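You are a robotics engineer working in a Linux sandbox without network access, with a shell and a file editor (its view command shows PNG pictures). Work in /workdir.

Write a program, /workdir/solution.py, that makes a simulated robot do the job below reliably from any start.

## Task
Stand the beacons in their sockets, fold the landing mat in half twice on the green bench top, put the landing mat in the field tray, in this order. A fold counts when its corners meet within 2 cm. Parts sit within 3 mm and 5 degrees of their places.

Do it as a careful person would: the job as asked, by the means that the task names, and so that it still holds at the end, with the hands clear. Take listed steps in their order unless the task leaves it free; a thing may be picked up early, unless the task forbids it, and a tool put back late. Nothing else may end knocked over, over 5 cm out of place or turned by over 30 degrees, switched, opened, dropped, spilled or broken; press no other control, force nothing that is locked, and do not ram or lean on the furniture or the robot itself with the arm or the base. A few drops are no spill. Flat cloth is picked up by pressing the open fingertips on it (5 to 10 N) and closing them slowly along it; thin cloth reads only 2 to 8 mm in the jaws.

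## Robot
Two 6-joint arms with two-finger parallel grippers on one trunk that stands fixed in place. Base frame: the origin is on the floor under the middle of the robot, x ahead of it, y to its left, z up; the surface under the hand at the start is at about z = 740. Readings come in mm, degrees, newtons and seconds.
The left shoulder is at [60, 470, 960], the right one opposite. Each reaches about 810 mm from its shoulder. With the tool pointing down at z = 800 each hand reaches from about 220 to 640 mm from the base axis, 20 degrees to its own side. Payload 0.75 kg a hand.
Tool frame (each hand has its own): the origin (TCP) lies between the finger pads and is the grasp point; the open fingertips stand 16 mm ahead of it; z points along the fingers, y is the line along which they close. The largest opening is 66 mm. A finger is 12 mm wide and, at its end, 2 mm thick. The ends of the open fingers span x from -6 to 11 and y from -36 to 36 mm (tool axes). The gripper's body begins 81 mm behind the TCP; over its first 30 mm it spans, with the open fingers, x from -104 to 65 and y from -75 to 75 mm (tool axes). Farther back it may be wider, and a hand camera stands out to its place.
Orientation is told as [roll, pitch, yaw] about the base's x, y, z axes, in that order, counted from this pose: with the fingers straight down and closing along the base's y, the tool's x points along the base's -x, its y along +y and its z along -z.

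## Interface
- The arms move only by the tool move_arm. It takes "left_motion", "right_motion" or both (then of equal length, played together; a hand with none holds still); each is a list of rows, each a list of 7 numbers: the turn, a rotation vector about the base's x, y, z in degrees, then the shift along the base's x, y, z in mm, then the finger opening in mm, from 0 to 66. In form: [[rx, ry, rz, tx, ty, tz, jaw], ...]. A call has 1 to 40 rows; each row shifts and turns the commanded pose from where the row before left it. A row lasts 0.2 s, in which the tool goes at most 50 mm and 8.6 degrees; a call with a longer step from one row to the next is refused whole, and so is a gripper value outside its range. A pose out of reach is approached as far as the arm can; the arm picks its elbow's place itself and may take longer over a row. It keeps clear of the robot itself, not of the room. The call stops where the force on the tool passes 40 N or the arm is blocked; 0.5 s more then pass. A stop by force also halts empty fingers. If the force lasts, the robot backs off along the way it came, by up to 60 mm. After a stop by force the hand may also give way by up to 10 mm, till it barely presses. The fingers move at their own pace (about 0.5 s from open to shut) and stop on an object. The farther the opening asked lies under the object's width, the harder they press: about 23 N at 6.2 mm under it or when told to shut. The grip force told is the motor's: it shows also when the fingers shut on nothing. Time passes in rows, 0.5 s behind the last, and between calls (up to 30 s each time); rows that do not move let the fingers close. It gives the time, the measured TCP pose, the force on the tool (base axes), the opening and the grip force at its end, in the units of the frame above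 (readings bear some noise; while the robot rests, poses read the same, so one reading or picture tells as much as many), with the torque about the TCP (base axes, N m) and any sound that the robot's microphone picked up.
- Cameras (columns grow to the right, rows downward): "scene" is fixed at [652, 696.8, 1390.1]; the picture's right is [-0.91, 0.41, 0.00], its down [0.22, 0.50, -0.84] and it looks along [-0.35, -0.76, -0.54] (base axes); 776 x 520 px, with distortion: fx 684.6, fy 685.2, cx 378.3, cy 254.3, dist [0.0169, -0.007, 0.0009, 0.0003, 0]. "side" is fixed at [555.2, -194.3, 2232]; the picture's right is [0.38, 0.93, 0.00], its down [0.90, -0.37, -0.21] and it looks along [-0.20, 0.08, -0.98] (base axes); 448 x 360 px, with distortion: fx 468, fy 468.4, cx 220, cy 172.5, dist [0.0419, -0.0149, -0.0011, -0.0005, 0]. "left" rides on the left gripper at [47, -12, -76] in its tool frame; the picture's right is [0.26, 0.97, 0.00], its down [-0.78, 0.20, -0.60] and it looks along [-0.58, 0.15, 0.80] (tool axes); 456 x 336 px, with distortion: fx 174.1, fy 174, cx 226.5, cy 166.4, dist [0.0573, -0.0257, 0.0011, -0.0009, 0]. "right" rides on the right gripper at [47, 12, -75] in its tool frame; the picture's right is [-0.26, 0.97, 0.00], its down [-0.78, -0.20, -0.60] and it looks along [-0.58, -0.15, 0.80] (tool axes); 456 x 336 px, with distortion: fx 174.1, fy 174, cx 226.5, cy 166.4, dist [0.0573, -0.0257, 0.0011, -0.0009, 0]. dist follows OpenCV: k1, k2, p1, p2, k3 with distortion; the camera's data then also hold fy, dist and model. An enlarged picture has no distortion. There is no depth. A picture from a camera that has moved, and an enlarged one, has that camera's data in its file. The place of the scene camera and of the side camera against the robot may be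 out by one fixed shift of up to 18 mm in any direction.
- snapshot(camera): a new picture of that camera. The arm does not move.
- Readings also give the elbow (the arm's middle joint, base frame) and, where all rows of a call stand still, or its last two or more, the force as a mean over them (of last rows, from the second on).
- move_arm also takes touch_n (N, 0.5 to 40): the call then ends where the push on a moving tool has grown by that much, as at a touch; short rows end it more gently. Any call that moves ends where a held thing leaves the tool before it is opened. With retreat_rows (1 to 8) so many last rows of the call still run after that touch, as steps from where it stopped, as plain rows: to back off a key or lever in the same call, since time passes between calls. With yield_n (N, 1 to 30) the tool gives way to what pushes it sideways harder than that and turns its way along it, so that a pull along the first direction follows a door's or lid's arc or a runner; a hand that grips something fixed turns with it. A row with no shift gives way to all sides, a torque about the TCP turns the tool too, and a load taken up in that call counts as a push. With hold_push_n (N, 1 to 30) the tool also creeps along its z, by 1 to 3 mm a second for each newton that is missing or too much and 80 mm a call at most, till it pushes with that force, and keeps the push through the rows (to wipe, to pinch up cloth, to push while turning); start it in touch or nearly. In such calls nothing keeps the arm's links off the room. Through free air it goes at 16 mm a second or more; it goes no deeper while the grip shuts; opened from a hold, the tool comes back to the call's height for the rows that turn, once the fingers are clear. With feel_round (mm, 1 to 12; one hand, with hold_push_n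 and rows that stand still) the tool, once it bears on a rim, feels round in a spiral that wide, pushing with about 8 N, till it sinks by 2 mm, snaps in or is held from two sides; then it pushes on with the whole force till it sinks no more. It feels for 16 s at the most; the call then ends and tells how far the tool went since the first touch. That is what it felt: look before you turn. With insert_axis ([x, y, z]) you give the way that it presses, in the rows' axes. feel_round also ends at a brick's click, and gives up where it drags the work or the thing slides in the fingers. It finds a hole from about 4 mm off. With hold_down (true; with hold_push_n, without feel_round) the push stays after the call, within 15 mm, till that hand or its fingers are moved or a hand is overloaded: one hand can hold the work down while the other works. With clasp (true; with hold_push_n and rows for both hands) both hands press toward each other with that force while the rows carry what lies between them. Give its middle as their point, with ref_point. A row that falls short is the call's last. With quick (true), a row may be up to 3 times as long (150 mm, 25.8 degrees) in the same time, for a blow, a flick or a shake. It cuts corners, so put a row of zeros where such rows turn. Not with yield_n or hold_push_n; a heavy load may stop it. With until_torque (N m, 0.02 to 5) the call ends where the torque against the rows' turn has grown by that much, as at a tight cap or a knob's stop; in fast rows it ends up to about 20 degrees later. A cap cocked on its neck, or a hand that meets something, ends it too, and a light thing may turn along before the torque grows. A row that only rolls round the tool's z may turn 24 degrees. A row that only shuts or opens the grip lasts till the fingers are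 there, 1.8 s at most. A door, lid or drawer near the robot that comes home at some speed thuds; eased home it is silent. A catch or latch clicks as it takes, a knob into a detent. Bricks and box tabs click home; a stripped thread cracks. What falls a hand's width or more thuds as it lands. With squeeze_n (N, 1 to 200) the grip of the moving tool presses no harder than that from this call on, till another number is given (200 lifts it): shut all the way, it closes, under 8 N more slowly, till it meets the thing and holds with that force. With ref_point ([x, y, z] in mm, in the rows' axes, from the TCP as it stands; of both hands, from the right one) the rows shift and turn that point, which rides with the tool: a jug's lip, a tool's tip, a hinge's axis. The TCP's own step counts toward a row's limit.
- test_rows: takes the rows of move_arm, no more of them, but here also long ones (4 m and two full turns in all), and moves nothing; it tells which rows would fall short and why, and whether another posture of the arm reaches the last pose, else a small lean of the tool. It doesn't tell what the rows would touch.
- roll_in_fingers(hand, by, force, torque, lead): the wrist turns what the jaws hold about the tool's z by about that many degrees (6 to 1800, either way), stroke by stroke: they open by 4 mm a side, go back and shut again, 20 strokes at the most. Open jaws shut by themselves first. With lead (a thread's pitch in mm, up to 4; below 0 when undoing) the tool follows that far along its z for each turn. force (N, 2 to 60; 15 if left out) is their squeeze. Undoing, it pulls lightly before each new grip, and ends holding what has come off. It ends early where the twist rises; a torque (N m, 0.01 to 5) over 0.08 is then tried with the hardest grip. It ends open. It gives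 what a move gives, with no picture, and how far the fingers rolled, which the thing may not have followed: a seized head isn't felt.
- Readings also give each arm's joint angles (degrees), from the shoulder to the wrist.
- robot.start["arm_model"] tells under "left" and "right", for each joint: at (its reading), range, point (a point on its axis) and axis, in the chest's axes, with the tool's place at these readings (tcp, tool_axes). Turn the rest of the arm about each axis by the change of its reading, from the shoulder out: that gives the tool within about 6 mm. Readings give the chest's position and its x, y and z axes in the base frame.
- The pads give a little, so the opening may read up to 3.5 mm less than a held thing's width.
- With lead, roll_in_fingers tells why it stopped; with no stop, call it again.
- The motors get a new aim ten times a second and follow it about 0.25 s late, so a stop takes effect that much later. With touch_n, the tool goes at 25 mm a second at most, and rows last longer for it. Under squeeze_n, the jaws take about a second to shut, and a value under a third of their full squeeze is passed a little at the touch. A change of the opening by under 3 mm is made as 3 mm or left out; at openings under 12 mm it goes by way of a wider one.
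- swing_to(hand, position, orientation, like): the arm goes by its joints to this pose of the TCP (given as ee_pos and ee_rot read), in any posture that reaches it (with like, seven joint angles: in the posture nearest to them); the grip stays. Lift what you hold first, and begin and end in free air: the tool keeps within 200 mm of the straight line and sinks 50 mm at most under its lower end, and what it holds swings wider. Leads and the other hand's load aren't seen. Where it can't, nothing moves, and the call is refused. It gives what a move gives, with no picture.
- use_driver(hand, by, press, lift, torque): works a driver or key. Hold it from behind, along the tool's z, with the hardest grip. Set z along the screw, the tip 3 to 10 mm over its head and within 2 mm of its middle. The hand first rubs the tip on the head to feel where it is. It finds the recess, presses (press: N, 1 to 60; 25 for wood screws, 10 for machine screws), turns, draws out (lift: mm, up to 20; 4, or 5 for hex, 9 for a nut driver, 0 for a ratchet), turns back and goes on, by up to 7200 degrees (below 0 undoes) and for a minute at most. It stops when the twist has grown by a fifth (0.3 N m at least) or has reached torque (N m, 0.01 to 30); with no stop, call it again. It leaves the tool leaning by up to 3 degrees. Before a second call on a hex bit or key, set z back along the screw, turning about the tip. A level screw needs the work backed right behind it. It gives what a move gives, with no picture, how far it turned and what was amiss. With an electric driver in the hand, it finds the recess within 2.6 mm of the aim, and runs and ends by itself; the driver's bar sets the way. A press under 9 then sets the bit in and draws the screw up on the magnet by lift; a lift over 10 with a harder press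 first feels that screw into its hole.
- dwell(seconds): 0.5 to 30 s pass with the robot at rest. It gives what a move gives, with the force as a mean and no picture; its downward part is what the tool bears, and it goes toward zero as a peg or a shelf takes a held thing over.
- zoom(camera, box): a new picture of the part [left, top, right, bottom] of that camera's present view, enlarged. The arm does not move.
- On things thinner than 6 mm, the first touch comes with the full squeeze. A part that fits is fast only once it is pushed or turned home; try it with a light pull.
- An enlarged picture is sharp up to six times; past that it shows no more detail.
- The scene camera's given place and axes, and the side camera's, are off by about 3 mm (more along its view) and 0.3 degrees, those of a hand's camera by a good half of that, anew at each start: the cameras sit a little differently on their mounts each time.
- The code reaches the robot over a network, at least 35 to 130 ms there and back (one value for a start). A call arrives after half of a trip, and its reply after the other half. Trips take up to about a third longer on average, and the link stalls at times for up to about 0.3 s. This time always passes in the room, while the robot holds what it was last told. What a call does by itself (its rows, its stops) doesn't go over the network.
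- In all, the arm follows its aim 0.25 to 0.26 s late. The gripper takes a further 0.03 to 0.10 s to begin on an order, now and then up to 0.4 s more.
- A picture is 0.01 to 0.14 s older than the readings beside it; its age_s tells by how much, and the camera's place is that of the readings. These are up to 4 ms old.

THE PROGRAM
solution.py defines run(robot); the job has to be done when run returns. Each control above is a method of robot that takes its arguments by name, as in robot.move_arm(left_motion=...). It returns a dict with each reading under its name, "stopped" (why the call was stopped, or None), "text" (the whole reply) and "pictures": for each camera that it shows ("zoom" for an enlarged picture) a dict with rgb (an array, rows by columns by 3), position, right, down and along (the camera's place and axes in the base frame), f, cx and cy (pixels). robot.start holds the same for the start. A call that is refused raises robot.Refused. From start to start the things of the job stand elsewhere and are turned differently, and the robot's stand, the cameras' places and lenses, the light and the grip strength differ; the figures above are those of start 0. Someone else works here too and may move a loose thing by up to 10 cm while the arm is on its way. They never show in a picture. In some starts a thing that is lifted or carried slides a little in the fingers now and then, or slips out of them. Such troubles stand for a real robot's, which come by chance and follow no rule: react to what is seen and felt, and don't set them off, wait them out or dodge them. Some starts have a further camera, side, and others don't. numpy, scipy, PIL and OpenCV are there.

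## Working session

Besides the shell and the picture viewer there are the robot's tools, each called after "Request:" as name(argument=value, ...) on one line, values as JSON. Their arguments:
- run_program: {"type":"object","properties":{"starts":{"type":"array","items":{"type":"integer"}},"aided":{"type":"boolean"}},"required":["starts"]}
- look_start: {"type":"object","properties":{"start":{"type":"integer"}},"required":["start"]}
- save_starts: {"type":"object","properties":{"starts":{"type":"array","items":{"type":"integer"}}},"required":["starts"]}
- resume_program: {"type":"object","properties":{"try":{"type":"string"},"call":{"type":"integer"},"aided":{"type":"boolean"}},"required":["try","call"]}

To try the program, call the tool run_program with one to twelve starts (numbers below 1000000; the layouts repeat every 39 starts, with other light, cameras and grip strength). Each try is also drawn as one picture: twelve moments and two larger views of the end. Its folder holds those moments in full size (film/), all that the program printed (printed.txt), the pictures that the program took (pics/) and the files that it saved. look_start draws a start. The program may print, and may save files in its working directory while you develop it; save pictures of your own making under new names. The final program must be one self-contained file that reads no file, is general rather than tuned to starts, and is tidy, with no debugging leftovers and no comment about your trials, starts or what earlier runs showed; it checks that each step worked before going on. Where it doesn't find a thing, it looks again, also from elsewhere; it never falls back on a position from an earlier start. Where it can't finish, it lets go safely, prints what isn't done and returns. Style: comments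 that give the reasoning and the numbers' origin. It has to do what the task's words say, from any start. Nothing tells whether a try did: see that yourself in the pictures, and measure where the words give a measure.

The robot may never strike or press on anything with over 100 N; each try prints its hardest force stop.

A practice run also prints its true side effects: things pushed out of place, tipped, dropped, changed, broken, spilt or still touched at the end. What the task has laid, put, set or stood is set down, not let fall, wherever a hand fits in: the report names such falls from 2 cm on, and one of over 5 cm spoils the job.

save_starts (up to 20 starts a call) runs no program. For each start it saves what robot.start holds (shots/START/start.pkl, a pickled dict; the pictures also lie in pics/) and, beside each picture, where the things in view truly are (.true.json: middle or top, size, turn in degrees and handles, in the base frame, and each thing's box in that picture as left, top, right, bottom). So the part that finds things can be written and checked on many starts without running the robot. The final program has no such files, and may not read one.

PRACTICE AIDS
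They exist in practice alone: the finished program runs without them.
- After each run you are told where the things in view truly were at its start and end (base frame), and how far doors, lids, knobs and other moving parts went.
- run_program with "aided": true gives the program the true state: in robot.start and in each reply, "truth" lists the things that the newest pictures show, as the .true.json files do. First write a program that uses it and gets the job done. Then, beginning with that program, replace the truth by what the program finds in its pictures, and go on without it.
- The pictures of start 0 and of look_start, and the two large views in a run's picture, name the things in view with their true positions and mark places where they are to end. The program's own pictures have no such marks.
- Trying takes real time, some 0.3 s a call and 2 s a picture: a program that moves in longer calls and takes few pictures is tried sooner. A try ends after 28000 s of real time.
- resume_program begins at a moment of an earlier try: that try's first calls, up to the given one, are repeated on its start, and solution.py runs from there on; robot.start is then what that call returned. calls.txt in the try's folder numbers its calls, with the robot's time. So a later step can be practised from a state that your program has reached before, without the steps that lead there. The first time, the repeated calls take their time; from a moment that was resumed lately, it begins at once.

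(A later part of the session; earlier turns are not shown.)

```bash
cd /workdir && cat src/00*.py src/05_dev.py src/10_geometry.py src/20_vision.py
```

```text
import pickle, os, time, re
DEV = dict(calls=0, n=0, truth=None, quiet=False)
def rnd(v, k=0):
    import numpy as np
    v = np.round(np.asarray(v, float), k)
    return (v.astype(int) if k == 0 else v).tolist()
def say(*a):
    with open('log.txt', 'a') as f: print(*a, file=f)
def log_move(rig, rows, options):
    r = rig.readings; out = []
    for h in rows:
        P = rig.pose(h); e = Rotation.from_matrix(P.R @ FINGERS_DOWN).as_euler('xyz', degrees=True)
        out.append(('%s %s %s F%s o%.1f g%.0f' % (h[0], rnd(P.p, 1), rnd(e, 1), rnd(r[h + '_force']), r[h + '_opening'], r[h + '_finger_force'])).replace(', ', ','))
    DEV['calls'] += 1
    n = len(next(iter(rows.values())))
    if r['clock'] - DEV.get('clock', 0) < 0.2 * n + 0.3 or 'short' in r['text'] or 'left the' in r['text']: say('  TEXT', n, 'rows:', ' / '.join(l for l in r['text'].splitlines() if not re.match(r'(left_|right_|chest|clock)', l))[:400])
    DEV['clock'] = r['clock']
    say(' %d t=%.0f' % (DEV['calls'], r['clock']), ' | '.join(out), ' '.join(k for k in options if k != 'insert_axis'), (r['stopped'] or '')[:110], r.get('sound') or '')
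def log_truth(reply):
    DEV['calls'] += 1
    t = reply.get('truth')
    if t:
        t = t['things'] if isinstance(t, dict) else t
        DEV['truth'] = t
        for m in t:
            if m['name'] == 'landing mat' and m['own_corners'] != DEV.get('mat'):
                DEV['mat'] = m['own_corners']; say('  TRUE mat', rnd(m['own_corners']), 'top', m['top_z'], 'open', m['lies_open'])
def log_fit(rig, side, view, marks, fit):
    say(('  fit d%d %s %s %s sd%s %d/%d' % (DEV['n'] + 1, side, rnd(fit.turn, 1), rnd(fit.shift), rnd(fit.spread[:3], 1) + rnd(fit.spread[3:]), fit.met.sum(), fit.in_sight.sum())).replace(', ', ','))
    im = view.rgb.copy(); uv = marks_in_picture(view, marks)[1]
    for (u, v), ok in zip(uv[fit.in_sight], fit.met[fit.in_sight]): cv2.circle(im, (int(round(u)), int(round(v))), 1, (0, 0, 255) if ok else (255, 0, 255), -1)
    save('fit_' + side, im)
def save(name, im):
    DEV['n'] += 1
    cv2.imwrite('d%03d_%s.png' % (DEV['n'], name), np.clip(im, 0, 255).astype(np.uint8)[..., ::-1])
def save_plan(name, plan, lines=(), dots=()):
    im = np.clip(plan.rgb, 0, 255).astype(np.uint8)
    for l in lines: cv2.polylines(im, [np.round(np.asarray(l) - plan.low).astype(np.int32)], False, (0, 255, 255), 1)
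    for d in dots: cv2.circle(im, tuple(int(x) for x in np.round(np.asarray(d)[:2] - plan.low)), 3, (255, 0, 255), -1)
    save(name, im.transpose(1, 0, 2)[::-1, ::-1])
def log_dome(view, foot, uv, offset):
    if norm(foot - view.eye) > 400: return
    say('  dome d%d' % (DEV['n'] + 1), rnd(foot, 1), 'n', len(offset), 'rms %.2f' % np.sqrt(np.mean(offset**2)))
    if DEV['quiet']: return
    im = cv2.resize(view.rgb, None, fx=2, fy=2, interpolation=cv2.INTER_CUBIC)
    cv2.polylines(im, [np.round(silhouette(view, foot + BEACON) * 2 + 0.5).astype(np.int32)], True, (0, 255, 255), 1)
    for u, v in uv: cv2.circle(im, (int(round(2 * u + .5)), int(round(2 * v + .5))), 1, (0, 0, 255), -1)
    save('dome', im)
import copy
import itertools
from functools import cached_property
from typing import NamedTuple

import cv2
import numpy as np
from scipy.spatial.transform import Rotation

# Lengths are in mm, angles in degrees, forces in N; places are in the base frame.
BENCH = 740.0            # height of the bench top, from the task
TIP = 16.0               # the fingertips stand this far ahead of the TCP
WIDE = 66.0              # largest opening
UPPER_ARM, FOREARM, WRIST = 305.8, 300.0, 199.7   # link lengths, from the arm model
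SHOULDER = {"left": np.array([60.0, 470.0, 960.0]), "right": np.array([60.0, -470.0, 960.0])}
STAND_FRONT, STAND_TOP = 173.0, 846.0             # the robot's own stand, triangulated in pictures
FINGERS_DOWN = np.diag([-1.0, 1.0, -1.0])         # tool axes at roll = pitch = yaw = 0
UP = np.array([0.0, 0.0, 1.0])


class Pose(NamedTuple):
    """Place of a TCP and the tool's axes (as columns)."""
    p: np.ndarray
    R: np.ndarray

    def shifted(self, by):
        return Pose(self.p + by, self.R)


def unit(v):
    v = np.asarray(v, float)
    return v / max(np.linalg.norm(v), 1e-9)


def norm(v):
    return np.linalg.norm(v, axis=-1)


def at_height(xy, z):
    return np.array([xy[0], xy[1], z], float)


def way(angle):
    """Level unit vector (x, y) of a heading."""
    return np.array([np.cos(np.radians(angle)), np.sin(np.radians(angle))])


def heading_of(v):
    return float(np.degrees(np.arctan2(v[1], v[0])))


def wrap(angle):
    return (angle + 180.0) % 360.0 - 180.0


def left_of(v):
    """The (x, y) vector or vectors turned a quarter turn to the left."""
    return np.stack([-v[..., 1], v[..., 0]], -1)


def turn(vector):
    return Rotation.from_rotvec(vector, degrees=True).as_matrix()


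def turn_vector(R):
    return Rotation.from_matrix(R).as_rotvec(degrees=True)


def tool_axes(heading, lean=0.0):
    """Fingers down, the hand camera looking toward `heading`, the fingertips leaning that way by
    `lean`. The lean is about the closing line, so both fingertips stay at one height."""
    return Rotation.from_euler("yz", [-lean, heading], degrees=True).as_matrix() @ FINGERS_DOWN


def tips_at(point, R):
    """The pose that has the middle between the fingertips at `point`."""
    return Pose(np.asarray(point, float) - TIP * R[:, 2], R)


def reach_to_spare(side, pose):
    """How much farther out the wrist could go. Joint 2 ends with the upper arm 9 degrees above
    level, which shortens the reach for wrists below that line."""
    d = pose.p - WRIST * pose.R[:, 2] - SHOULDER[side]
    out = np.hypot(d[0], d[1])
    if d[2] > out * np.tan(np.radians(9.0)):
        return UPPER_ARM + FOREARM - np.hypot(out, d[2])
    elbow = UPPER_ARM * way(9.0)
    if out < elbow[0]:
        return FOREARM
    return FOREARM - np.hypot(out - elbow[0], d[2] - elbow[1])


# Corners of the hand's bulk in tool axes: finger rail, hand camera, and the box opposite the camera.
HAND = np.array([(x, y, z) for xs, ys, zs in (((-35, 30), (-76, 76), (-81, -125)), ((30, 66), (-32, 32), (-60, -100)),
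                                              ((-104, -35), (-28, 28), (-81, -150)))
                 for x in xs for y in ys for z in zs], float)


def stand_clearance(pose):
    corners = pose.p + HAND @ pose.R.T
    return np.maximum(corners[:, 0] - STAND_FRONT, corners[:, 2] - STAND_TOP).min()


def elbow_of(side, pose):
    """The elbow's place (elbow up) for a pose."""
    d = pose.p - WRIST * pose.R[:, 2] - SHOULDER[side]
    out, far = np.hypot(d[0], d[1]), min(norm(d), UPPER_ARM + FOREARM - 1)
    rise = np.arctan2(d[2], out) + np.arccos((UPPER_ARM**2 + far**2 - FOREARM**2) / (2 * UPPER_ARM * far))
    return SHOULDER[side] + UPPER_ARM * at_height(np.cos(rise) * d[:2] / out, np.sin(rise))


def arm_balls(side, pose):
    """Balls (x, y, z, radius) that cover an arm, to tell what it hides from a camera."""
    wrist, elbow = pose.p - WRIST * pose.R[:, 2], elbow_of(side, pose)
    balls = [(*(a + (b - a) * t), 55.0)
             for a, b in ((SHOULDER[side] - 110 * UP, SHOULDER[side]), (SHOULDER[side], elbow), (elbow, wrist))
             for t in np.linspace(0, 1, 8)]
    hand = [(0, 0, -170, 55), (0, 0, -120, 55), (0, 50, -100, 50), (0, -50, -100, 50), (-75, 0, -120, 55),
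            (45, 0, -85, 32), (0, 35, -50, 42), (0, -35, -50, 42), (0, 25, -5, 30), (0, -25, -5, 30)]
    return np.array(balls + [(*(pose.p + pose.R @ ball[:3]), ball[3]) for ball in hand])


def hidden(eye, points, balls):
    """Which points an eye cannot see for the balls or for the robot's stand."""
    d = points - eye
    far = norm(d)
    d = d / far[:, None]
    out = np.zeros(len(points), bool)
    for *middle, radius in balls:
        to = np.array(middle) - eye
        along = d @ to
        out |= (along > 0) & (along < far + radius) & (to @ to - along**2 < radius**2)
    if eye[2] > STAND_TOP:
        crossing = eye[0] + d[:, 0] * (STAND_TOP - eye[2]) / np.minimum(d[:, 2], -1e-6)
        out |= crossing < STAND_FRONT + 4
    return out


# ---------------------------------------------------------------- pictures

GREEN, ORANGE, YELLOW, AMBER = range(4)   # bench, mat, sockets, beacon domes


class View:
    """A picture with its camera. `blind` marks pixels that show the robot itself."""

    def __init__(self, picture, name=""):
        self.name = name
        self.rgb = np.asarray(picture["rgb"])
        self.eye = np.array(picture["position"], float)
        self.axes = np.array([picture["right"], picture["down"], picture["along"]], float)
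        self.f = np.array([picture["f"], picture.get("fy", picture["f"])], float)
        self.centre = np.array([picture["cx"], picture["cy"]], float)
        self.dist = np.array(picture.get("dist", np.zeros(5)), float)
        self.size = np.array(self.rgb.shape[1::-1])
        self.blind = np.zeros(self.rgb.shape[:2], bool)

    def correct(self, R, shift, pivot):
        """Turn the camera about `pivot` and shift it."""
        self.eye = pivot + shift + R @ (self.eye - pivot)
        self.axes = self.axes @ R.T

    def project(self, points):
        q = (np.asarray(points, float) - self.eye) @ self.axes.T
        x, y = (q[..., k] / np.maximum(q[..., 2], 1e-3) for k in (0, 1))
        k1, k2, p1, p2, k3 = self.dist
        r = np.minimum(x * x + y * y, 3.0)    # the lens model folds back outside the picture
        gain = 1 + r * (k1 + r * (k2 + r * k3))
        uv = np.stack([x * gain + 2 * p1 * x * y + p2 * (r + 2 * x * x),
                       y * gain + p1 * (r + 2 * y * y) + 2 * p2 * x * y], -1) * self.f + self.centre
        return np.where((q[..., 2:] > 5) & (np.abs(x) + np.abs(y) < 6)[..., None], uv, -1e4)

    def rays(self, uv):
        K = np.array([[self.f[0], 0, self.centre[0]], [0, self.f[1], self.centre[1]], [0, 0, 1]])
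        flat = cv2.undistortPoints(np.array(uv, float).reshape(-1, 1, 2), K, self.dist).reshape(-1, 2)
        return np.c_[flat, np.ones(len(flat))] @ self.axes

    def on_plane(self, uv, z=BENCH):
        d = self.rays(uv)
        return self.eye + d * ((z - self.eye[2]) / np.minimum(d[:, 2], -1e-3))[:, None]

    def inside(self, uv, margin=2):
        return ((uv >= margin) & (uv <= self.size - 1 - margin)).all(-1)

    def sees(self, points):
        uv = self.project(points)
        return self.inside(uv) & (self.sample(self.blind, uv) == 0)

    @staticmethod
    def sample(image, uv):
        uv = np.asarray(uv, np.float32)
        grid = uv.reshape(len(uv), -1, 2)
        got = cv2.remap(np.asarray(image, np.float32), grid[..., 0], grid[..., 1], cv2.INTER_LINEAR,
                        borderMode=cv2.BORDER_REPLICATE)
        return got.reshape(uv.shape[:-1] + image.shape[2:])

    @cached_property
    def smooth(self):
        return cv2.GaussianBlur(self.rgb.astype(np.float32), (0, 0), 0.8)

    @cached_property
    def masks(self):
        return colour_masks(self.smooth)

    @cached_property
    def levels(self):
        """For each colour a measure that is linear in the pixel, so its steepest step is the edge."""
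        r, g, b = np.moveaxis(self.smooth, 2, 0)
        return [2 * g - r - b, r - g, (r + g) / 2 - b, r - b]

    def edges_along(self, colour, uv, normal, reach):
        """From each pixel, the distance along its normal to the nearest place where the colour
        ends (nan where there is none within reach)."""
        t = np.arange(-reach - 3, reach + 4.0)
        line = uv[:, None] + normal[:, None] * t[:, None]
        level, there = self.sample(self.levels[colour], line), self.sample(self.masks[colour], line) > 0.5
        bad = (self.sample(self.blind, line) > 0) | ~self.inside(line, 1)
        step = level[:, :-2] - level[:, 2:]
        before, here, after = step[:, 1:-3], step[:, 2:-2], step[:, 3:-1]
        ok = ((here >= before) & (here > after) & (here > np.maximum(0.2 * level[:, :-6], 4))
              & (there[:, :-6] | there[:, 1:-5]) & ~(there[:, 5:-1] & there[:, 6:]) & ~bad[:, :-6] & ~bad[:, 6:])
        offset = t[3:-3] + 0.5 * (before - after) / np.minimum(before + after - 2 * here, -1e-6)
        best = np.where(ok, np.abs(offset), np.inf).argmin(1)
        rows = np.arange(len(uv))
        return np.where(ok[rows, best], offset[rows, best], np.nan)


def colour_masks(rgb):
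    """Colour classes by log ratios, which brightness leaves alone. A colour cast moves greys along
    u + v = 0; the bench lies at u + v = 0.45, the mat at (-0.8, 0.7), the domes at u = -0.42 and
    the sockets at u = -0.2, both with v over 0.7."""
    r, g, b = np.moveaxis(np.asarray(rgb, np.float32) + 8, -1, 0)
    u, v, top = np.log(g / r), np.log(g / b), np.maximum(r, g)
    return [(u + v > 0.27) & (u > 0.08) & (v > -0.1) & (v < 0.4) & (top > 42),
            (u < -0.42) & (v > 0.25) & (v < -1.45 * u) & (top > 75),
            (u > -0.33) & (u < 0) & (v > 0.5) & (top > 55),
            (u <= -0.29) & (v > 0.5) & (v > -1.55 * u) & (top > 48)]


def finger_shadow(view, pose, opening):
    """Pixels of a hand's picture that its own fingers cover: hulls of the tapering fingers, with
    a margin for the camera's mount."""
    mask = np.zeros(view.rgb.shape[:2], np.uint8)
    hull = np.array([(x, y, z) for xs, ys, z in (((-7, 8), (-1, 3), 17), ((-14, 19), (-1, 27), -45),
                                                 ((-14, 19), (-1, 27), -80)) for x in xs for y in ys], float)
    for sign in (-1, 1):
        points = (hull + [0, opening / 2, 0]) * [1, sign, 1]
        q = (points @ pose.R.T + pose.p - view.eye) @ view.axes.T
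        uv = q[:, :2] / np.maximum(q[:, 2:], 4) * view.f + view.centre
        cv2.fillConvexPoly(mask, cv2.convexHull(np.clip(uv, -5e3, 5e3).astype(np.int32)), 1)
    return cv2.dilate(mask, np.ones((9, 9), np.uint8)) > 0


def arm_shadow(view, balls):
    """Pixels whose sight of the bench the arms or the stand cut off (worked out on a coarse grid)."""
    w, h = view.size
    u, v = np.meshgrid(np.arange(2, w, 4.0), np.arange(2, h, 4.0))
    cut = hidden(view.eye, view.on_plane(np.c_[u.ravel(), v.ravel()]), balls).reshape(u.shape)
    return cv2.resize(cut.astype(np.uint8), (int(w), int(h)), interpolation=cv2.INTER_NEAREST) > 0


# A mark is a point on an edge where a colour ends: x, y, foot and top height of the wall that it
# belongs to (equal for flat edges), the normal (x, y) out of the colour, and the colour.

def edge_marks(view, colour, spacing=5.0):
    """Marks for the edges of a colour in a picture, taken to lie on the bench."""
    mask = cv2.morphologyEx(view.masks[colour].astype(np.uint8), cv2.MORPH_OPEN, np.ones((3, 3), np.uint8))
    rims = [c[:, 0].astype(float) for c in cv2.findContours(mask, cv2.RETR_LIST, cv2.CHAIN_APPROX_NONE)[0]
            if len(c) > 60]
    if not rims:
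        return np.zeros((0, 7))
    uv = np.vstack(rims)
    run = np.vstack([np.roll(c, -3, 0) - np.roll(c, 3, 0) for c in rims])
    straight = norm(run) > 5
    uv, normal = uv[straight], left_of(run[straight]) / norm(run[straight])[:, None]
    offset = view.edges_along(colour, uv, normal, 3)
    found = np.isfinite(offset)
    if not found.any():
        return np.zeros((0, 7))
    uv, normal = uv[found] + normal[found] * offset[found, None], normal[found]
    points = view.on_plane(uv, BENCH + 0.5)
    outward = left_of((view.on_plane(uv + left_of(normal), BENCH + 0.5) - points)[:, :2])
    outward *= np.sign((outward * (view.on_plane(uv + normal, BENCH + 0.5) - points)[:, :2]).sum(1))[:, None]
    marks = np.c_[points, points[:, 2], outward / np.maximum(norm(outward), 1e-9)[:, None], np.full(len(uv), colour)]
    return marks[np.unique(np.round(marks[:, :2] / spacing), axis=0, return_index=True)[1]]


def marks_in_picture(view, marks):
    """The marks' points as the camera sees them (a wall's foot where its face shows, else its
    top), their pixels, their normals in the picture and the pixels per mm across them."""
    outward = np.c_[marks[:, 4:6], np.zeros(len(marks))]
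    facing = ((view.eye[:2] - marks[:, :2]) * outward[:, :2]).sum(1) > 0
    points = np.c_[marks[:, :2], np.where(facing == (marks[:, 6] != GREEN), marks[:, 2], marks[:, 3])]
    uv = view.project(points)
    normal = left_of(view.project(points + np.cross(UP, outward)) - uv)
    normal /= np.maximum(norm(normal), 1e-9)[:, None]
    scale = (normal * (view.project(points + outward) - uv)).sum(1)
    return points, uv, normal * np.sign(scale)[:, None], np.abs(scale)


class Fit(NamedTuple):
    """A camera's correction (turn vector, shift), its standard errors, and which marks were in
    sight and which of those were met."""
    turn: np.ndarray
    shift: np.ndarray
    spread: np.ndarray
    in_sight: np.ndarray
    met: np.ndarray


def locate(view, marks, pivot, doubt, reaches=(30, 24, 16, 10, 6, 4, 4), slack=1.0, first=(0, 0, 0)):
    """The correction of a view's camera that lays the marks on the picture's edges. `doubt` holds
    the prior errors of the turn and of the shift; `slack` is how far (mm) a good mark may be off."""
    view.masks, view.levels     # worked out once, before the view is copied
    start, x = copy.copy(view), np.r_[first, np.zeros(3)]
    prior = np.diag(1 / np.concatenate([np.broadcast_to(d, 3) for d in doubt])**2.0)
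    information = prior

    def moved(by):
        other = copy.copy(start)
        other.correct(turn(by[:3]), by[3:], pivot)
        return other

    for reach in reaches:
        points, uv, normal, scale = marks_in_picture(moved(x), marks)
        in_sight = view.inside(uv, 4) & (view.sample(view.blind, uv) == 0)
        offset = np.full(len(marks), np.nan)
        for colour in np.unique(marks[in_sight, 6]).astype(int):
            some = in_sight & (marks[:, 6] == colour)
            offset[some] = view.edges_along(colour, uv[some], normal[some], reach)
        met = np.isfinite(offset)
        if met.sum() < 10:
            met[:] = False
            break
        points, normal, goal = points[met], normal[met], (uv + normal * offset[:, None])[met]
        noise = np.hypot(0.5, slack * scale[met])
        for _ in range(4):
            now = moved(x).project(points)
            miss = ((goal - now) * normal).sum(1)
            J = np.stack([((moved(x + d).project(points) - now) * normal).sum(1) / 0.05 for d in 0.05 * np.eye(6)], 1)
            # Geman-McClure weights drop raised cloth and wrong matches; neighbouring marks err
            # alike, so each counts as a tenth of a measurement.
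            weight = 0.1 / noise**2 / (1 + (miss / np.maximum(noise, reach / 6))**2)**2
            information = J.T @ (J * weight[:, None]) + prior
            x = x + np.linalg.solve(information, J.T @ (weight * miss) - prior @ x)
        met[met] = np.abs(miss) < 2 * noise
    return Fit(x[:3], x[3:], np.sqrt(np.diag(np.linalg.inv(information))), in_sight, met)


class Plan:
    """The bench seen from straight above at 1 mm a pixel, pieced together from views; the first
    view that shows a place paints it."""

    def __init__(self, views, low, high, z=BENCH + 1):
        self.low = np.floor(low)
        x, y = np.meshgrid(*(np.arange(a, b) for a, b in zip(self.low, high)))
        points = np.dstack([x, y, np.full(x.shape, z)])
        self.rgb, self.known = np.zeros(points.shape, np.float32), np.zeros(x.shape, bool)
        for view in views:
            uv = view.project(points)
            new = view.inside(uv) & (view.sample(view.blind, uv) == 0) & ~self.known
            self.rgb[new] = view.sample(view.smooth, uv)[new]
            self.known |= new
        self.masks = [mask & self.known for mask in colour_masks(self.rgb)]

    def at(self, image, xy):
        return View.sample(image, np.asarray(xy) - self.low)


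def disc(radius):
    return cv2.getStructuringElement(cv2.MORPH_ELLIPSE, (2 * radius + 1, 2 * radius + 1))


def morph(mask, operation, radius):
    return cv2.morphologyEx(mask.astype(np.uint8), operation, disc(radius)) > 0cat: 'src/00*.py': No such file or directory
```

```bash
cd /workdir && cat src/25_mat.py src/30_rig.py
```

```text
# ---------------------------------------------------------------- the mat in a plan

MAT = 360.0      # the mat's side and the width of its dark hem, measured in enlarged pictures
HEM = 8.0


class Corner(NamedTuple):
    """A corner of the mat's outline: its tip and the directions of its two edges. Seen from the
    tip, `port` is the edge on the left."""
    tip: np.ndarray
    port: np.ndarray
    starboard: np.ndarray

    @property
    def inward(self):
        return unit(self.port + self.starboard)


class Mat:
    """The mat's outline in a plan: the largest orange patch with its print and its hem."""

    def __init__(self, plan):
        self.plan = plan
        self.outline = None
        count, labels, stats, _ = cv2.connectedComponentsWithStats(
            morph(morph(plan.masks[ORANGE], cv2.MORPH_OPEN, 1), cv2.MORPH_CLOSE, 12).astype(np.uint8))
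        if count < 2 or stats[1:, cv2.CC_STAT_AREA].max() < 4000:
            return
        cloth = labels == 1 + stats[1:, cv2.CC_STAT_AREA].argmax()
        # At a square corner the hem reaches 1.4 times its width beyond the orange.
        hem = morph(cloth, cv2.MORPH_DILATE, int(1.5 * HEM) + 2) & ~plan.masks[GREEN] & ~plan.masks[AMBER] & plan.known
        rim = max(cv2.findContours(morph(cloth | hem, cv2.MORPH_OPEN, 1).astype(np.uint8), cv2.RETR_EXTERNAL,
                                   cv2.CHAIN_APPROX_NONE)[0], key=cv2.contourArea)
        if cv2.contourArea(rim, True) < 0:
            rim = rim[::-1]
        self.mask = cv2.fillPoly(np.zeros(cloth.shape, np.uint8), [rim], 1) > 0
        self.outline = rim[:, 0] + plan.low     # counterclockwise
        self.area = float(self.mask.sum())
        self.middle = np.argwhere(self.mask).mean(0)[::-1] + plan.low
        self.whole = not (morph(self.mask, cv2.MORPH_DILATE, 4) & ~plan.known).any()

    def corners(self):
        """The four corners of the largest quadrilateral in the outline, counterclockwise."""
        hull = np.sort(cv2.convexHull(self.outline.astype(np.float32), returnPoints=False)[:, 0])
        points = self.outline[hull]
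        best, picked = -1.0, None
        for i in range(len(points)):
            for j in range(i + 2, len(points)):
                height = (points - points[i]) @ left_of(points[j] - points[i])
                if np.ptp(height) > best:
                    best, picked = np.ptp(height), (i, j, height.argmin(), height.argmax())
        return [self.corner_at(hull[k]) for k in sorted(picked)]

    def corner_at(self, index):
        n = len(self.outline)
        tip = self.outline[index]
        edges = []
        for sense in (-1, 1):
            run = self.outline[(index + sense * np.arange(1, 70)) % n]
            run = run[(norm(run - tip) > 6) & (norm(run - tip) < 50)]
            edges.append(unit(run.mean(0) - tip) if len(run) else unit(self.middle - tip))
        return Corner(tip.astype(float), *edges)


# ---------------------------------------------------------------- the robot

SIDES = ("left", "right")


class Trouble(Exception):
    """A step did not work; the text says which."""


class Rig:
    """The arms and cameras. Poses given to it and taken from it are true poses in the frame of
    the main fixed camera; it keeps, for each hand, how far the readings lie from those."""

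    def __init__(self, robot):
        self.robot = robot
        self.readings = robot.start
        pictures = robot.start["pictures"]
        if "scene" not in pictures: pictures = {n: robot.snapshot(camera=n)["pictures"][n] for n in ("side", "scene")}  #DEV
        if "clock" not in robot.start: self.readings = robot.dwell(seconds=0.5)  #DEV
        self.fixed = {name: View(pictures[name]) for name in ("side", "scene") if name in pictures}
        self.fixed_fits = {}
        self.jaw = dict.fromkeys(SIDES, WIDE)
        self.error = {side: Pose(np.zeros(3), np.eye(3)) for side in SIDES}
        self.located = dict.fromkeys(SIDES, False)

    def read_pose(self, side):
        R = Rotation.from_euler("xyz", self.readings[side + "_ee_rot"], degrees=True).as_matrix() @ FINGERS_DOWN
        return Pose(np.array(self.readings[side + "_ee_pos"], float), R)

    def pose(self, side):
        read, error = self.read_pose(side), self.error[side]
        return Pose(read.p + error.p, error.R @ read.R)

    def tips(self, side):
        pose = self.pose(side)
        return pose.p + TIP * pose.R[:, 2]

    def opening(self, side):
        return self.readings[side + "_opening"]

    def play(self, rows, **options):
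        """One call of move_arm with rows of (turn, shift, jaw) for each hand; returns why it stopped."""
        motions = {side + "_motion": [[*map(float, w), *map(float, d), float(jaw)] for w, d, jaw in some]
                   for side, some in rows.items()}
        self.readings = self.robot.move_arm(**motions, **options)
        for side, some in rows.items():
            self.jaw[side] = some[-1][2]
        log_move(self, rows, options)  #DEV
        return self.readings["stopped"]

    def follow(self, paths, step=40.0, jaws=None, **options):
        """Move the hands together through lists of poses, `step` mm a row at the most. Rows are
        reckoned from the measured pose, so the joints' lag does not pile up."""
        last = {side: self.pose(side) for side in paths}
        rows = {side: [] for side in paths}
        jaws = {**self.jaw, **(jaws or {})}
        for goals in zip(*paths.values()):
            legs = {side: (turn_vector(goal.R @ last[side].R.T), goal.p - last[side].p)
                    for side, goal in zip(paths, goals)}
            count = int(max(max(norm(w) / 8.0, norm(d) / step) for w, d in legs.values())) + 1
            for side, (w, d) in legs.items():
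                rows[side] += [(w / count, d / count, jaws[side])] * count
            last = dict(zip(paths, goals))
        for first in range(0, len(next(iter(rows.values()))), 40):
            stopped = self.play({side: some[first:first + 40] for side, some in rows.items()}, **options)
            if stopped:
                return stopped
        return None

    def go(self, goals, **options):
        return self.follow({side: [goal] for side, goal in goals.items()}, **options)

    def settle(self, goals, within=1.5, degrees=0.5, tries=3):
        """Joint friction leaves the tool short of its aim; repeating the rest closes in on it."""
        for _ in range(tries):
            off = {side: goal for side, goal in goals.items()
                   if norm(goal.p - self.pose(side).p) > within
                   or norm(turn_vector(goal.R @ self.pose(side).R.T)) > degrees}
            if not off or self.go(off):
                break

    def set_jaws(self, jaws, **options):
        return self.play({side: [(np.zeros(3), np.zeros(3), jaw)] for side, jaw in jaws.items()}, **options)

    def hold_still(self, sides, rows, **options):
        return self.play({side: [(np.zeros(3), np.zeros(3), self.jaw[side])] * rows for side in sides}, **options)

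    def park(self, sides=SIDES):
        """Straight up, then out beside the shoulders, where the arms hide nothing on the bench."""
        paths = {}
        for side in sides:
            now, out = self.pose(side), np.sign(SHOULDER[side][1])
            goal = Pose(np.array([235.0, 625.0 * out, 1050.0]), tool_axes(0))
            if norm(goal.p - now.p) > 40:
                up = now.shifted(UP * max(0.0, 900.0 - now.p[2]))
                via = Pose(np.array([340.0, 420.0 * out, 1030.0]), goal.R) if now.p[1] * out < 420 else goal
                paths[side] = [up, via, goal]
        if paths:
            self.follow(paths, step=48.0)

    def balls(self, sides=SIDES):
        return np.vstack([arm_balls(side, self.pose(side)) for side in sides])

    def fixed_view(self, name, around=None):
        """A new picture from a fixed camera, enlarged on the points `around` if given."""
        if around is None:
            reply = self.robot.snapshot(camera=name)
            view = View(reply["pictures"][name], name)
        else:
            whole = self.fixed[name]
            uv = np.clip(whole.project(around), 0, whole.size)
            half = np.clip((np.ptp(uv, axis=0) / whole.size).max(), 1 / 6, 1) * whole.size / 2
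            middle = np.clip((uv.min(0) + uv.max(0)) / 2, half, whole.size - half)
            reply = self.robot.zoom(camera=name, box=[int(x) for x in (*(middle - half), *(middle + half))])
            view = View(reply["pictures"]["zoom"], name)
        log_truth(reply)  #DEV
        if name in self.fixed_fits:
            fit = self.fixed_fits[name]
            view.correct(turn(fit.turn), fit.shift, view.eye)
        view.blind = arm_shadow(view, self.balls())
        return view

    def hand_view(self, side, marks=None, load=None):
        """A new picture from a hand's camera, and the fit that places it among the marks. A good
        fit renews the hand's error: readings are off by up to 6 degrees and, with the fixed
        camera's own shift, 20 mm; from pose to pose that changes by about 1.5 degrees and 4 mm."""
        reply = self.robot.snapshot(camera=side)
        view = View(reply["pictures"][side], side)
        log_truth(reply)  #DEV
        read, error = self.read_pose(side), self.error[side]
        shadow = finger_shadow(view, read, self.opening(side))
        view.correct(error.R, error.p, read.p)
        view.blind = shadow | arm_shadow(view, self.balls([s for s in SIDES if s != side]))
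        if marks is None:
            return view, None
        if load is not None:
            view.blind |= shadow_of(view, load)
        pivot, doubt = read.p + error.p, (1.5, 4.0) if self.located[side] else (4.0, 10.0)
        fit = locate(view, marks, pivot, doubt)
        if fit.met.sum() < 0.6 * fit.in_sight.sum():     # perhaps caught on the wrong edges
            others = [locate(view, marks, pivot, doubt, first=first) for first in doubt[0] * np.r_[np.eye(3), -np.eye(3)]]
            fit = max([fit] + others, key=lambda f: f.met.sum())
        good = fit.met.sum() >= max(20, 0.3 * fit.in_sight.sum())
        if good:
            view.correct(turn(fit.turn), fit.shift, pivot)
            self.error[side] = Pose(error.p + fit.shift, turn(fit.turn) @ error.R)
            self.located[side] = True
        log_fit(self, side + ('' if good else '_BAD'), view, marks, fit)  #DEV
        return view, fit if good else None
```

```bash
cd /workdir && cat src/22_kit.py src/35_room.py
```

```text
# ---------------------------------------------------------------- bench, beacons and tray in pictures

# Sizes measured in enlarged pictures.
BEACON_RADIUS, BEACON_HEIGHT, DOME_RADIUS, DOME_FOOT = 18.0, 59.0, 17.15, 28.0
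SOCKET_PITCH, SOCKET_BORE, SOCKET_OUTSIDE = 72.0, 19.0, 23.0
TRAY_FLOOR, SOCKET_TOP, TRAY_RIM = BENCH + 4, BENCH + 19, BENCH + 28
TRAY_INSIDE, TRAY_WALL, SOCKETS_TO_MIDDLE = 240.0, 6.0, 153.0


def circle(count):
    return way(np.arange(count) * 360.0 / count).T


def lathe(profile):
    """Points on a round body, from (radius, height) pairs."""
    return np.vstack([np.c_[radius * circle(48), np.full(48, height)] for radius, height in profile])


DOME = lathe([(DOME_RADIUS, DOME_FOOT)] + [way(a) * DOME_RADIUS + [0, BEACON_HEIGHT - DOME_RADIUS]
                                           for a in range(0, 91, 10)])
BEACON = np.vstack([DOME, lathe([(BEACON_RADIUS, 0), (BEACON_RADIUS, DOME_FOOT)])])
DOME_MIDDLE = 43.0   # height above the foot that the middle of the dome's silhouette stands for


def blobs(mask, least):
    """Convex hulls of a mask's patches (which closes highlights and bores), with areas and middles."""
    found = []
    for rim in cv2.findContours(mask.astype(np.uint8), cv2.RETR_EXTERNAL, cv2.CHAIN_APPROX_SIMPLE)[0]:
        moments = cv2.moments(cv2.convexHull(rim))
        if moments["m00"] >= least:
            found.append((moments["m00"], np.array([moments["m10"], moments["m01"]]) / moments["m00"]))
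    return found


def silhouette(view, points):
    return cv2.convexHull(view.project(points).astype(np.float32))


def shadow_of(view, points):
    mask = np.zeros(view.blind.shape, np.uint8)
    cv2.fillConvexPoly(mask, np.round(silhouette(view, points)).astype(np.int32), 1)
    return morph(mask, cv2.MORPH_DILATE, 3)


def bench_marks(view):
    """Marks on the bench's own edges: those green edges that lie on the hull of all green."""
    count, labels, stats, _ = cv2.connectedComponentsWithStats(
        morph(view.masks[GREEN], cv2.MORPH_OPEN, 2).astype(np.uint8))
    large = [k for k in range(1, count) if stats[k, cv2.CC_STAT_AREA] > 0.02 * labels.size]
    marks = edge_marks(view, GREEN, 12.0)
    if not large or not len(marks):
        return marks[:0]
    rim = cv2.convexHull(np.argwhere(np.isin(labels, large))[:, ::-1].astype(np.float32))
    hull = view.on_plane(rim[:, 0])[:, :2].astype(np.float32)
    depth = lambda xy: np.array([cv2.pointPolygonTest(hull, tuple(map(float, p)), True) for p in xy])
    here, inside = depth(marks[:, :2]), depth(marks[:, :2] - 20 * marks[:, 4:6])
    return marks[(np.abs(here) < 7) & (inside - here > 18)]


def find_domes(view):
    """Where on the bench beacons would stand to show the amber patches of a picture."""
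    places = []
    for area, uv in blobs(morph(view.masks[AMBER] & ~view.blind, cv2.MORPH_OPEN, 1), 12):
        foot = view.on_plane(uv, BENCH + DOME_MIDDLE)[0] - DOME_MIDDLE * UP
        if foot[0] > STAND_FRONT and norm(foot) < 1400:
            share = area / max(cv2.contourArea(silhouette(view, foot + DOME)), 1)
            if 0.35 < share < 2.2:
                places.append(foot)
    return places


def fit_dome(view, foot, height_doubt):
    """The foot of an upright beacon, from its dome's outline; None if the outline doesn't match.
    One picture tells the height only by the dome's size, so it is tied to the guess."""
    view = copy.copy(view)
    view.blind = np.zeros_like(view.blind)      # a held dome stands in front of the fingers
    normals, guess = circle(36), np.array(foot, float)
    foot, prior = guess.copy(), np.diag(1 / np.array([30.0, 30.0, height_doubt])**2)
    for reach in (16, 10, 6, 4, 3):
        points = foot + DOME[(view.project(foot + DOME) @ normals.T).argmax(0)]
        uv = view.project(points)
        offset = view.edges_along(AMBER, uv, normals, reach)
        met = np.isfinite(offset)
        if met.sum() < 10:
            return None
        J = np.stack([((view.project(points + d) - uv) * normals).sum(1) for d in np.eye(3)], 1)[met]
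        weight = 1 / (1 + (offset[met] / max(1.0, reach / 3))**2)**2
        foot += np.linalg.solve(J.T @ (J * weight[:, None]) + prior,
                                J.T @ (weight * offset[met]) - prior @ (foot - guess))
    log_dome(view, foot, uv[met] + normals[met] * offset[met, None], offset[met])  #DEV
    return foot if (np.abs(offset[met]) < 1.5).sum() >= max(10, 0.6 * met.sum()) else None


class Tray(NamedTuple):
    """The middle socket's place and the level direction from it into the tray."""
    origin: np.ndarray
    ahead: np.ndarray

    @property
    def sockets(self):
        return [at_height(self.origin + k * SOCKET_PITCH * left_of(self.ahead), TRAY_FLOOR) for k in (-1, 0, 1)]

    @property
    def middle(self):
        return self.origin + SOCKETS_TO_MIDDLE * self.ahead

    def covers(self, xy, margin=0.0):
        d = np.asarray(xy)[..., :2] - self.middle
        along, across, half = d @ self.ahead, d @ left_of(self.ahead), TRAY_INSIDE / 2 + TRAY_WALL + margin
        return (np.abs(across) < half) & (along < half) & (along > -half - 54)

    def marks(self):
        """The rings' outer and inner walls, and the three outer walls that stand on the bench."""
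        rows = [[*(socket[:2] + radius * out), TRAY_FLOOR, SOCKET_TOP, *(sense * out), YELLOW]
                for socket in self.sockets for radius, sense in ((SOCKET_OUTSIDE, 1), (SOCKET_BORE, -1))
                for out in circle(20)]
        rows += [[*(self.middle + (TRAY_INSIDE / 2 + TRAY_WALL) * out + along * left_of(out)), BENCH, TRAY_RIM, *-out, GREEN]
                 for out in (self.ahead, left_of(self.ahead), -left_of(self.ahead)) for along in range(-110, 111, 11)]
        return np.array(rows)


def find_tray(view, low, high):
    """The tray, roughly, by the row of three yellow rings that fits the plan best."""
    plan = Plan([view], low, high, SOCKET_TOP - 2)
    r, g, b = np.moveaxis(plan.rgb, 2, 0)
    yellow = np.clip((np.minimum(r, g) - b) / (np.maximum(r, g) + 10), 0, 0.35)
    ring, around = np.zeros((2, 71, 71), np.float32)
    cv2.circle(ring, (35, 35), int((SOCKET_BORE + SOCKET_OUTSIDE) / 2), 1, 3)
    cv2.circle(around, (35, 35), int(SOCKET_OUTSIDE) + 7, 1, 3)
    score = cv2.GaussianBlur(cv2.filter2D(yellow, -1, ring / ring.sum() - around / around.sum()), (0, 0), 1.5)
    best, tray = 0.04, None       # clean rings score 0.15 to 0.3, the mat's print under 0.03
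    for ahead in way(np.arange(-70.0, 71)).T:
        ends = [cv2.warpAffine(score, np.c_[np.eye(2), k * SOCKET_PITCH * left_of(ahead)], score.shape[::-1])
                for k in (-1, 1)]
        row = (np.min([score, *ends], axis=0) + np.mean([score, *ends], axis=0)) / 2
        row[np.min([score, *ends], axis=0) < 0.02] = 0
        if row.max() > best:
            best, tray = row.max(), Tray(plan.low + np.unravel_index(row.argmax(), row.shape)[::-1], ahead)
    say('  tray score %.2f' % best)  #DEV
    return tray


def fit_tray(view, tray):
    """The tray's place on the bench that lays its marks on the picture's edges, or None. The
    camera is fitted to the tray, and the tray is then moved the opposite way."""
    fit = locate(view, tray.marks(), at_height(tray.origin, BENCH), ((1e-3, 1e-3, 3.0), (6.0, 6.0, 1e-3)), (6, 4, 3, 3))
    if fit.met.sum() < max(30, 0.3 * fit.in_sight.sum()):
        return None
    back = turn(-fit.turn)[:2, :2]
    return Tray(tray.origin - back @ fit.shift[:2], back @ tray.ahead)


# ---------------------------------------------------------------- what lies where

def box(low, high, z=BENCH):
    return np.array([(x, y, z) for x in (low[0], high[0]) for y in (low[1], high[1])], float)


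class Room:
    """What the cameras last showed of the bench, the tray, the beacons and the mat."""

    def __init__(self, rig):
        self.rig = rig
        self.main = next(iter(rig.fixed))
        self.bench = self.cloth = np.zeros((0, 7))
        self.tray, self.beacons = None, []

    @property
    def marks(self):
        return np.vstack([self.bench, self.cloth] + ([self.tray.marks()] if self.tray else []))

    def survey(self):
        rig = self.rig
        rig.park()
        whole = rig.fixed_view(self.main)
        self.bench = bench_marks(whole)
        self.cloth = edge_marks(whole, ORANGE, 9.0)
        for name in rig.fixed:
            if name != self.main:
                other = rig.fixed_view(name)
                rig.fixed_fits[name] = locate(other, self.marks, other.eye, (0.5, 15.0), (20, 12, 8, 5, 4))
                other.correct(turn(rig.fixed_fits[name].turn), rig.fixed_fits[name].shift, other.eye)  #DEV
                log_fit(rig, name, other, self.marks, rig.fixed_fits[name])  #DEV
        self.look_at_tray()

    def views_of(self, low, high):
        """Pictures of a part of the bench, one after another for as long as more are asked for:
        from the fixed cameras, then from the right hand held high over it."""
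        for name in self.rig.fixed:
            yield self.rig.fixed_view(name, box(low, high))
        for y in (-480.0, -250.0):
            self.rig.go({"right": Pose(np.array([340.0, y, 1040.0]), tool_axes(0, -15))}, step=48.0)
            yield self.rig.hand_view("right", np.vstack([self.bench, self.cloth]))[0]

    def look_at_tray(self):
        low, high = (150, -800), (600, -150)
        for view in self.views_of(low, high):
            tray = find_tray(view, low, high)
            if tray and view.name in self.rig.fixed:
                view = self.rig.fixed_view(view.name, box(tray.middle - 200, tray.middle + 160))
            tray = tray and fit_tray(view, tray)
            if tray:
                self.tray = tray
                say('tray', view.name, rnd(tray.origin, 1), rnd(heading_of(tray.ahead), 1))  #DEV
                return
        raise Trouble("the field tray was not found")

    def look_at_beacons(self):
        self.beacons = []
        for view in self.views_of((170, -800), (800, 100)):
            for foot in find_domes(view):
                if all(norm(foot - other) > 30 for other in self.beacons):
                    fitted = fit_dome(view, foot + 4 * UP * self.tray.covers(foot), 0.5)
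                    self.beacons.append(foot if fitted is None else fitted)
            if len(self.beacons) >= 3:
                break
        say('beacons', rnd(self.beacons))  #DEV

    def free_spot(self, near):
        """The place on bare bench, 55 mm from everything, that is nearest to `near`."""
        low, high = near - 200, near + 200
        plan = Plan([self.rig.fixed_view(name, box(low, high)) for name in self.rig.fixed], low, high)
        spots = np.argwhere(morph(plan.masks[GREEN] | ~plan.known, cv2.MORPH_ERODE, 55))[:, ::-1] + plan.low
        spots = spots[(spots[:, 0] > 280) & ~self.tray.covers(spots, 55)]
        return at_height(spots[norm(spots - near).argmin()] if len(spots) else near, BENCH)

    def look_at_mat(self, low=(150, -250), high=(800, 600)):
        views = [self.rig.fixed_view(name, box(low, high)) for name in self.rig.fixed]
        self.cloth = edge_marks(views[0], ORANGE, 9.0)
        mat = Mat(Plan(views, low, high))
        if mat.outline is not None: save_plan('mat', mat.plan, [mat.outline], [c.tip for c in mat.corners()]); say('mat', rnd([c.tip for c in mat.corners()]), 'area %.2f' % (mat.area / MAT**2), mat.whole)  #DEV
        return mat
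```

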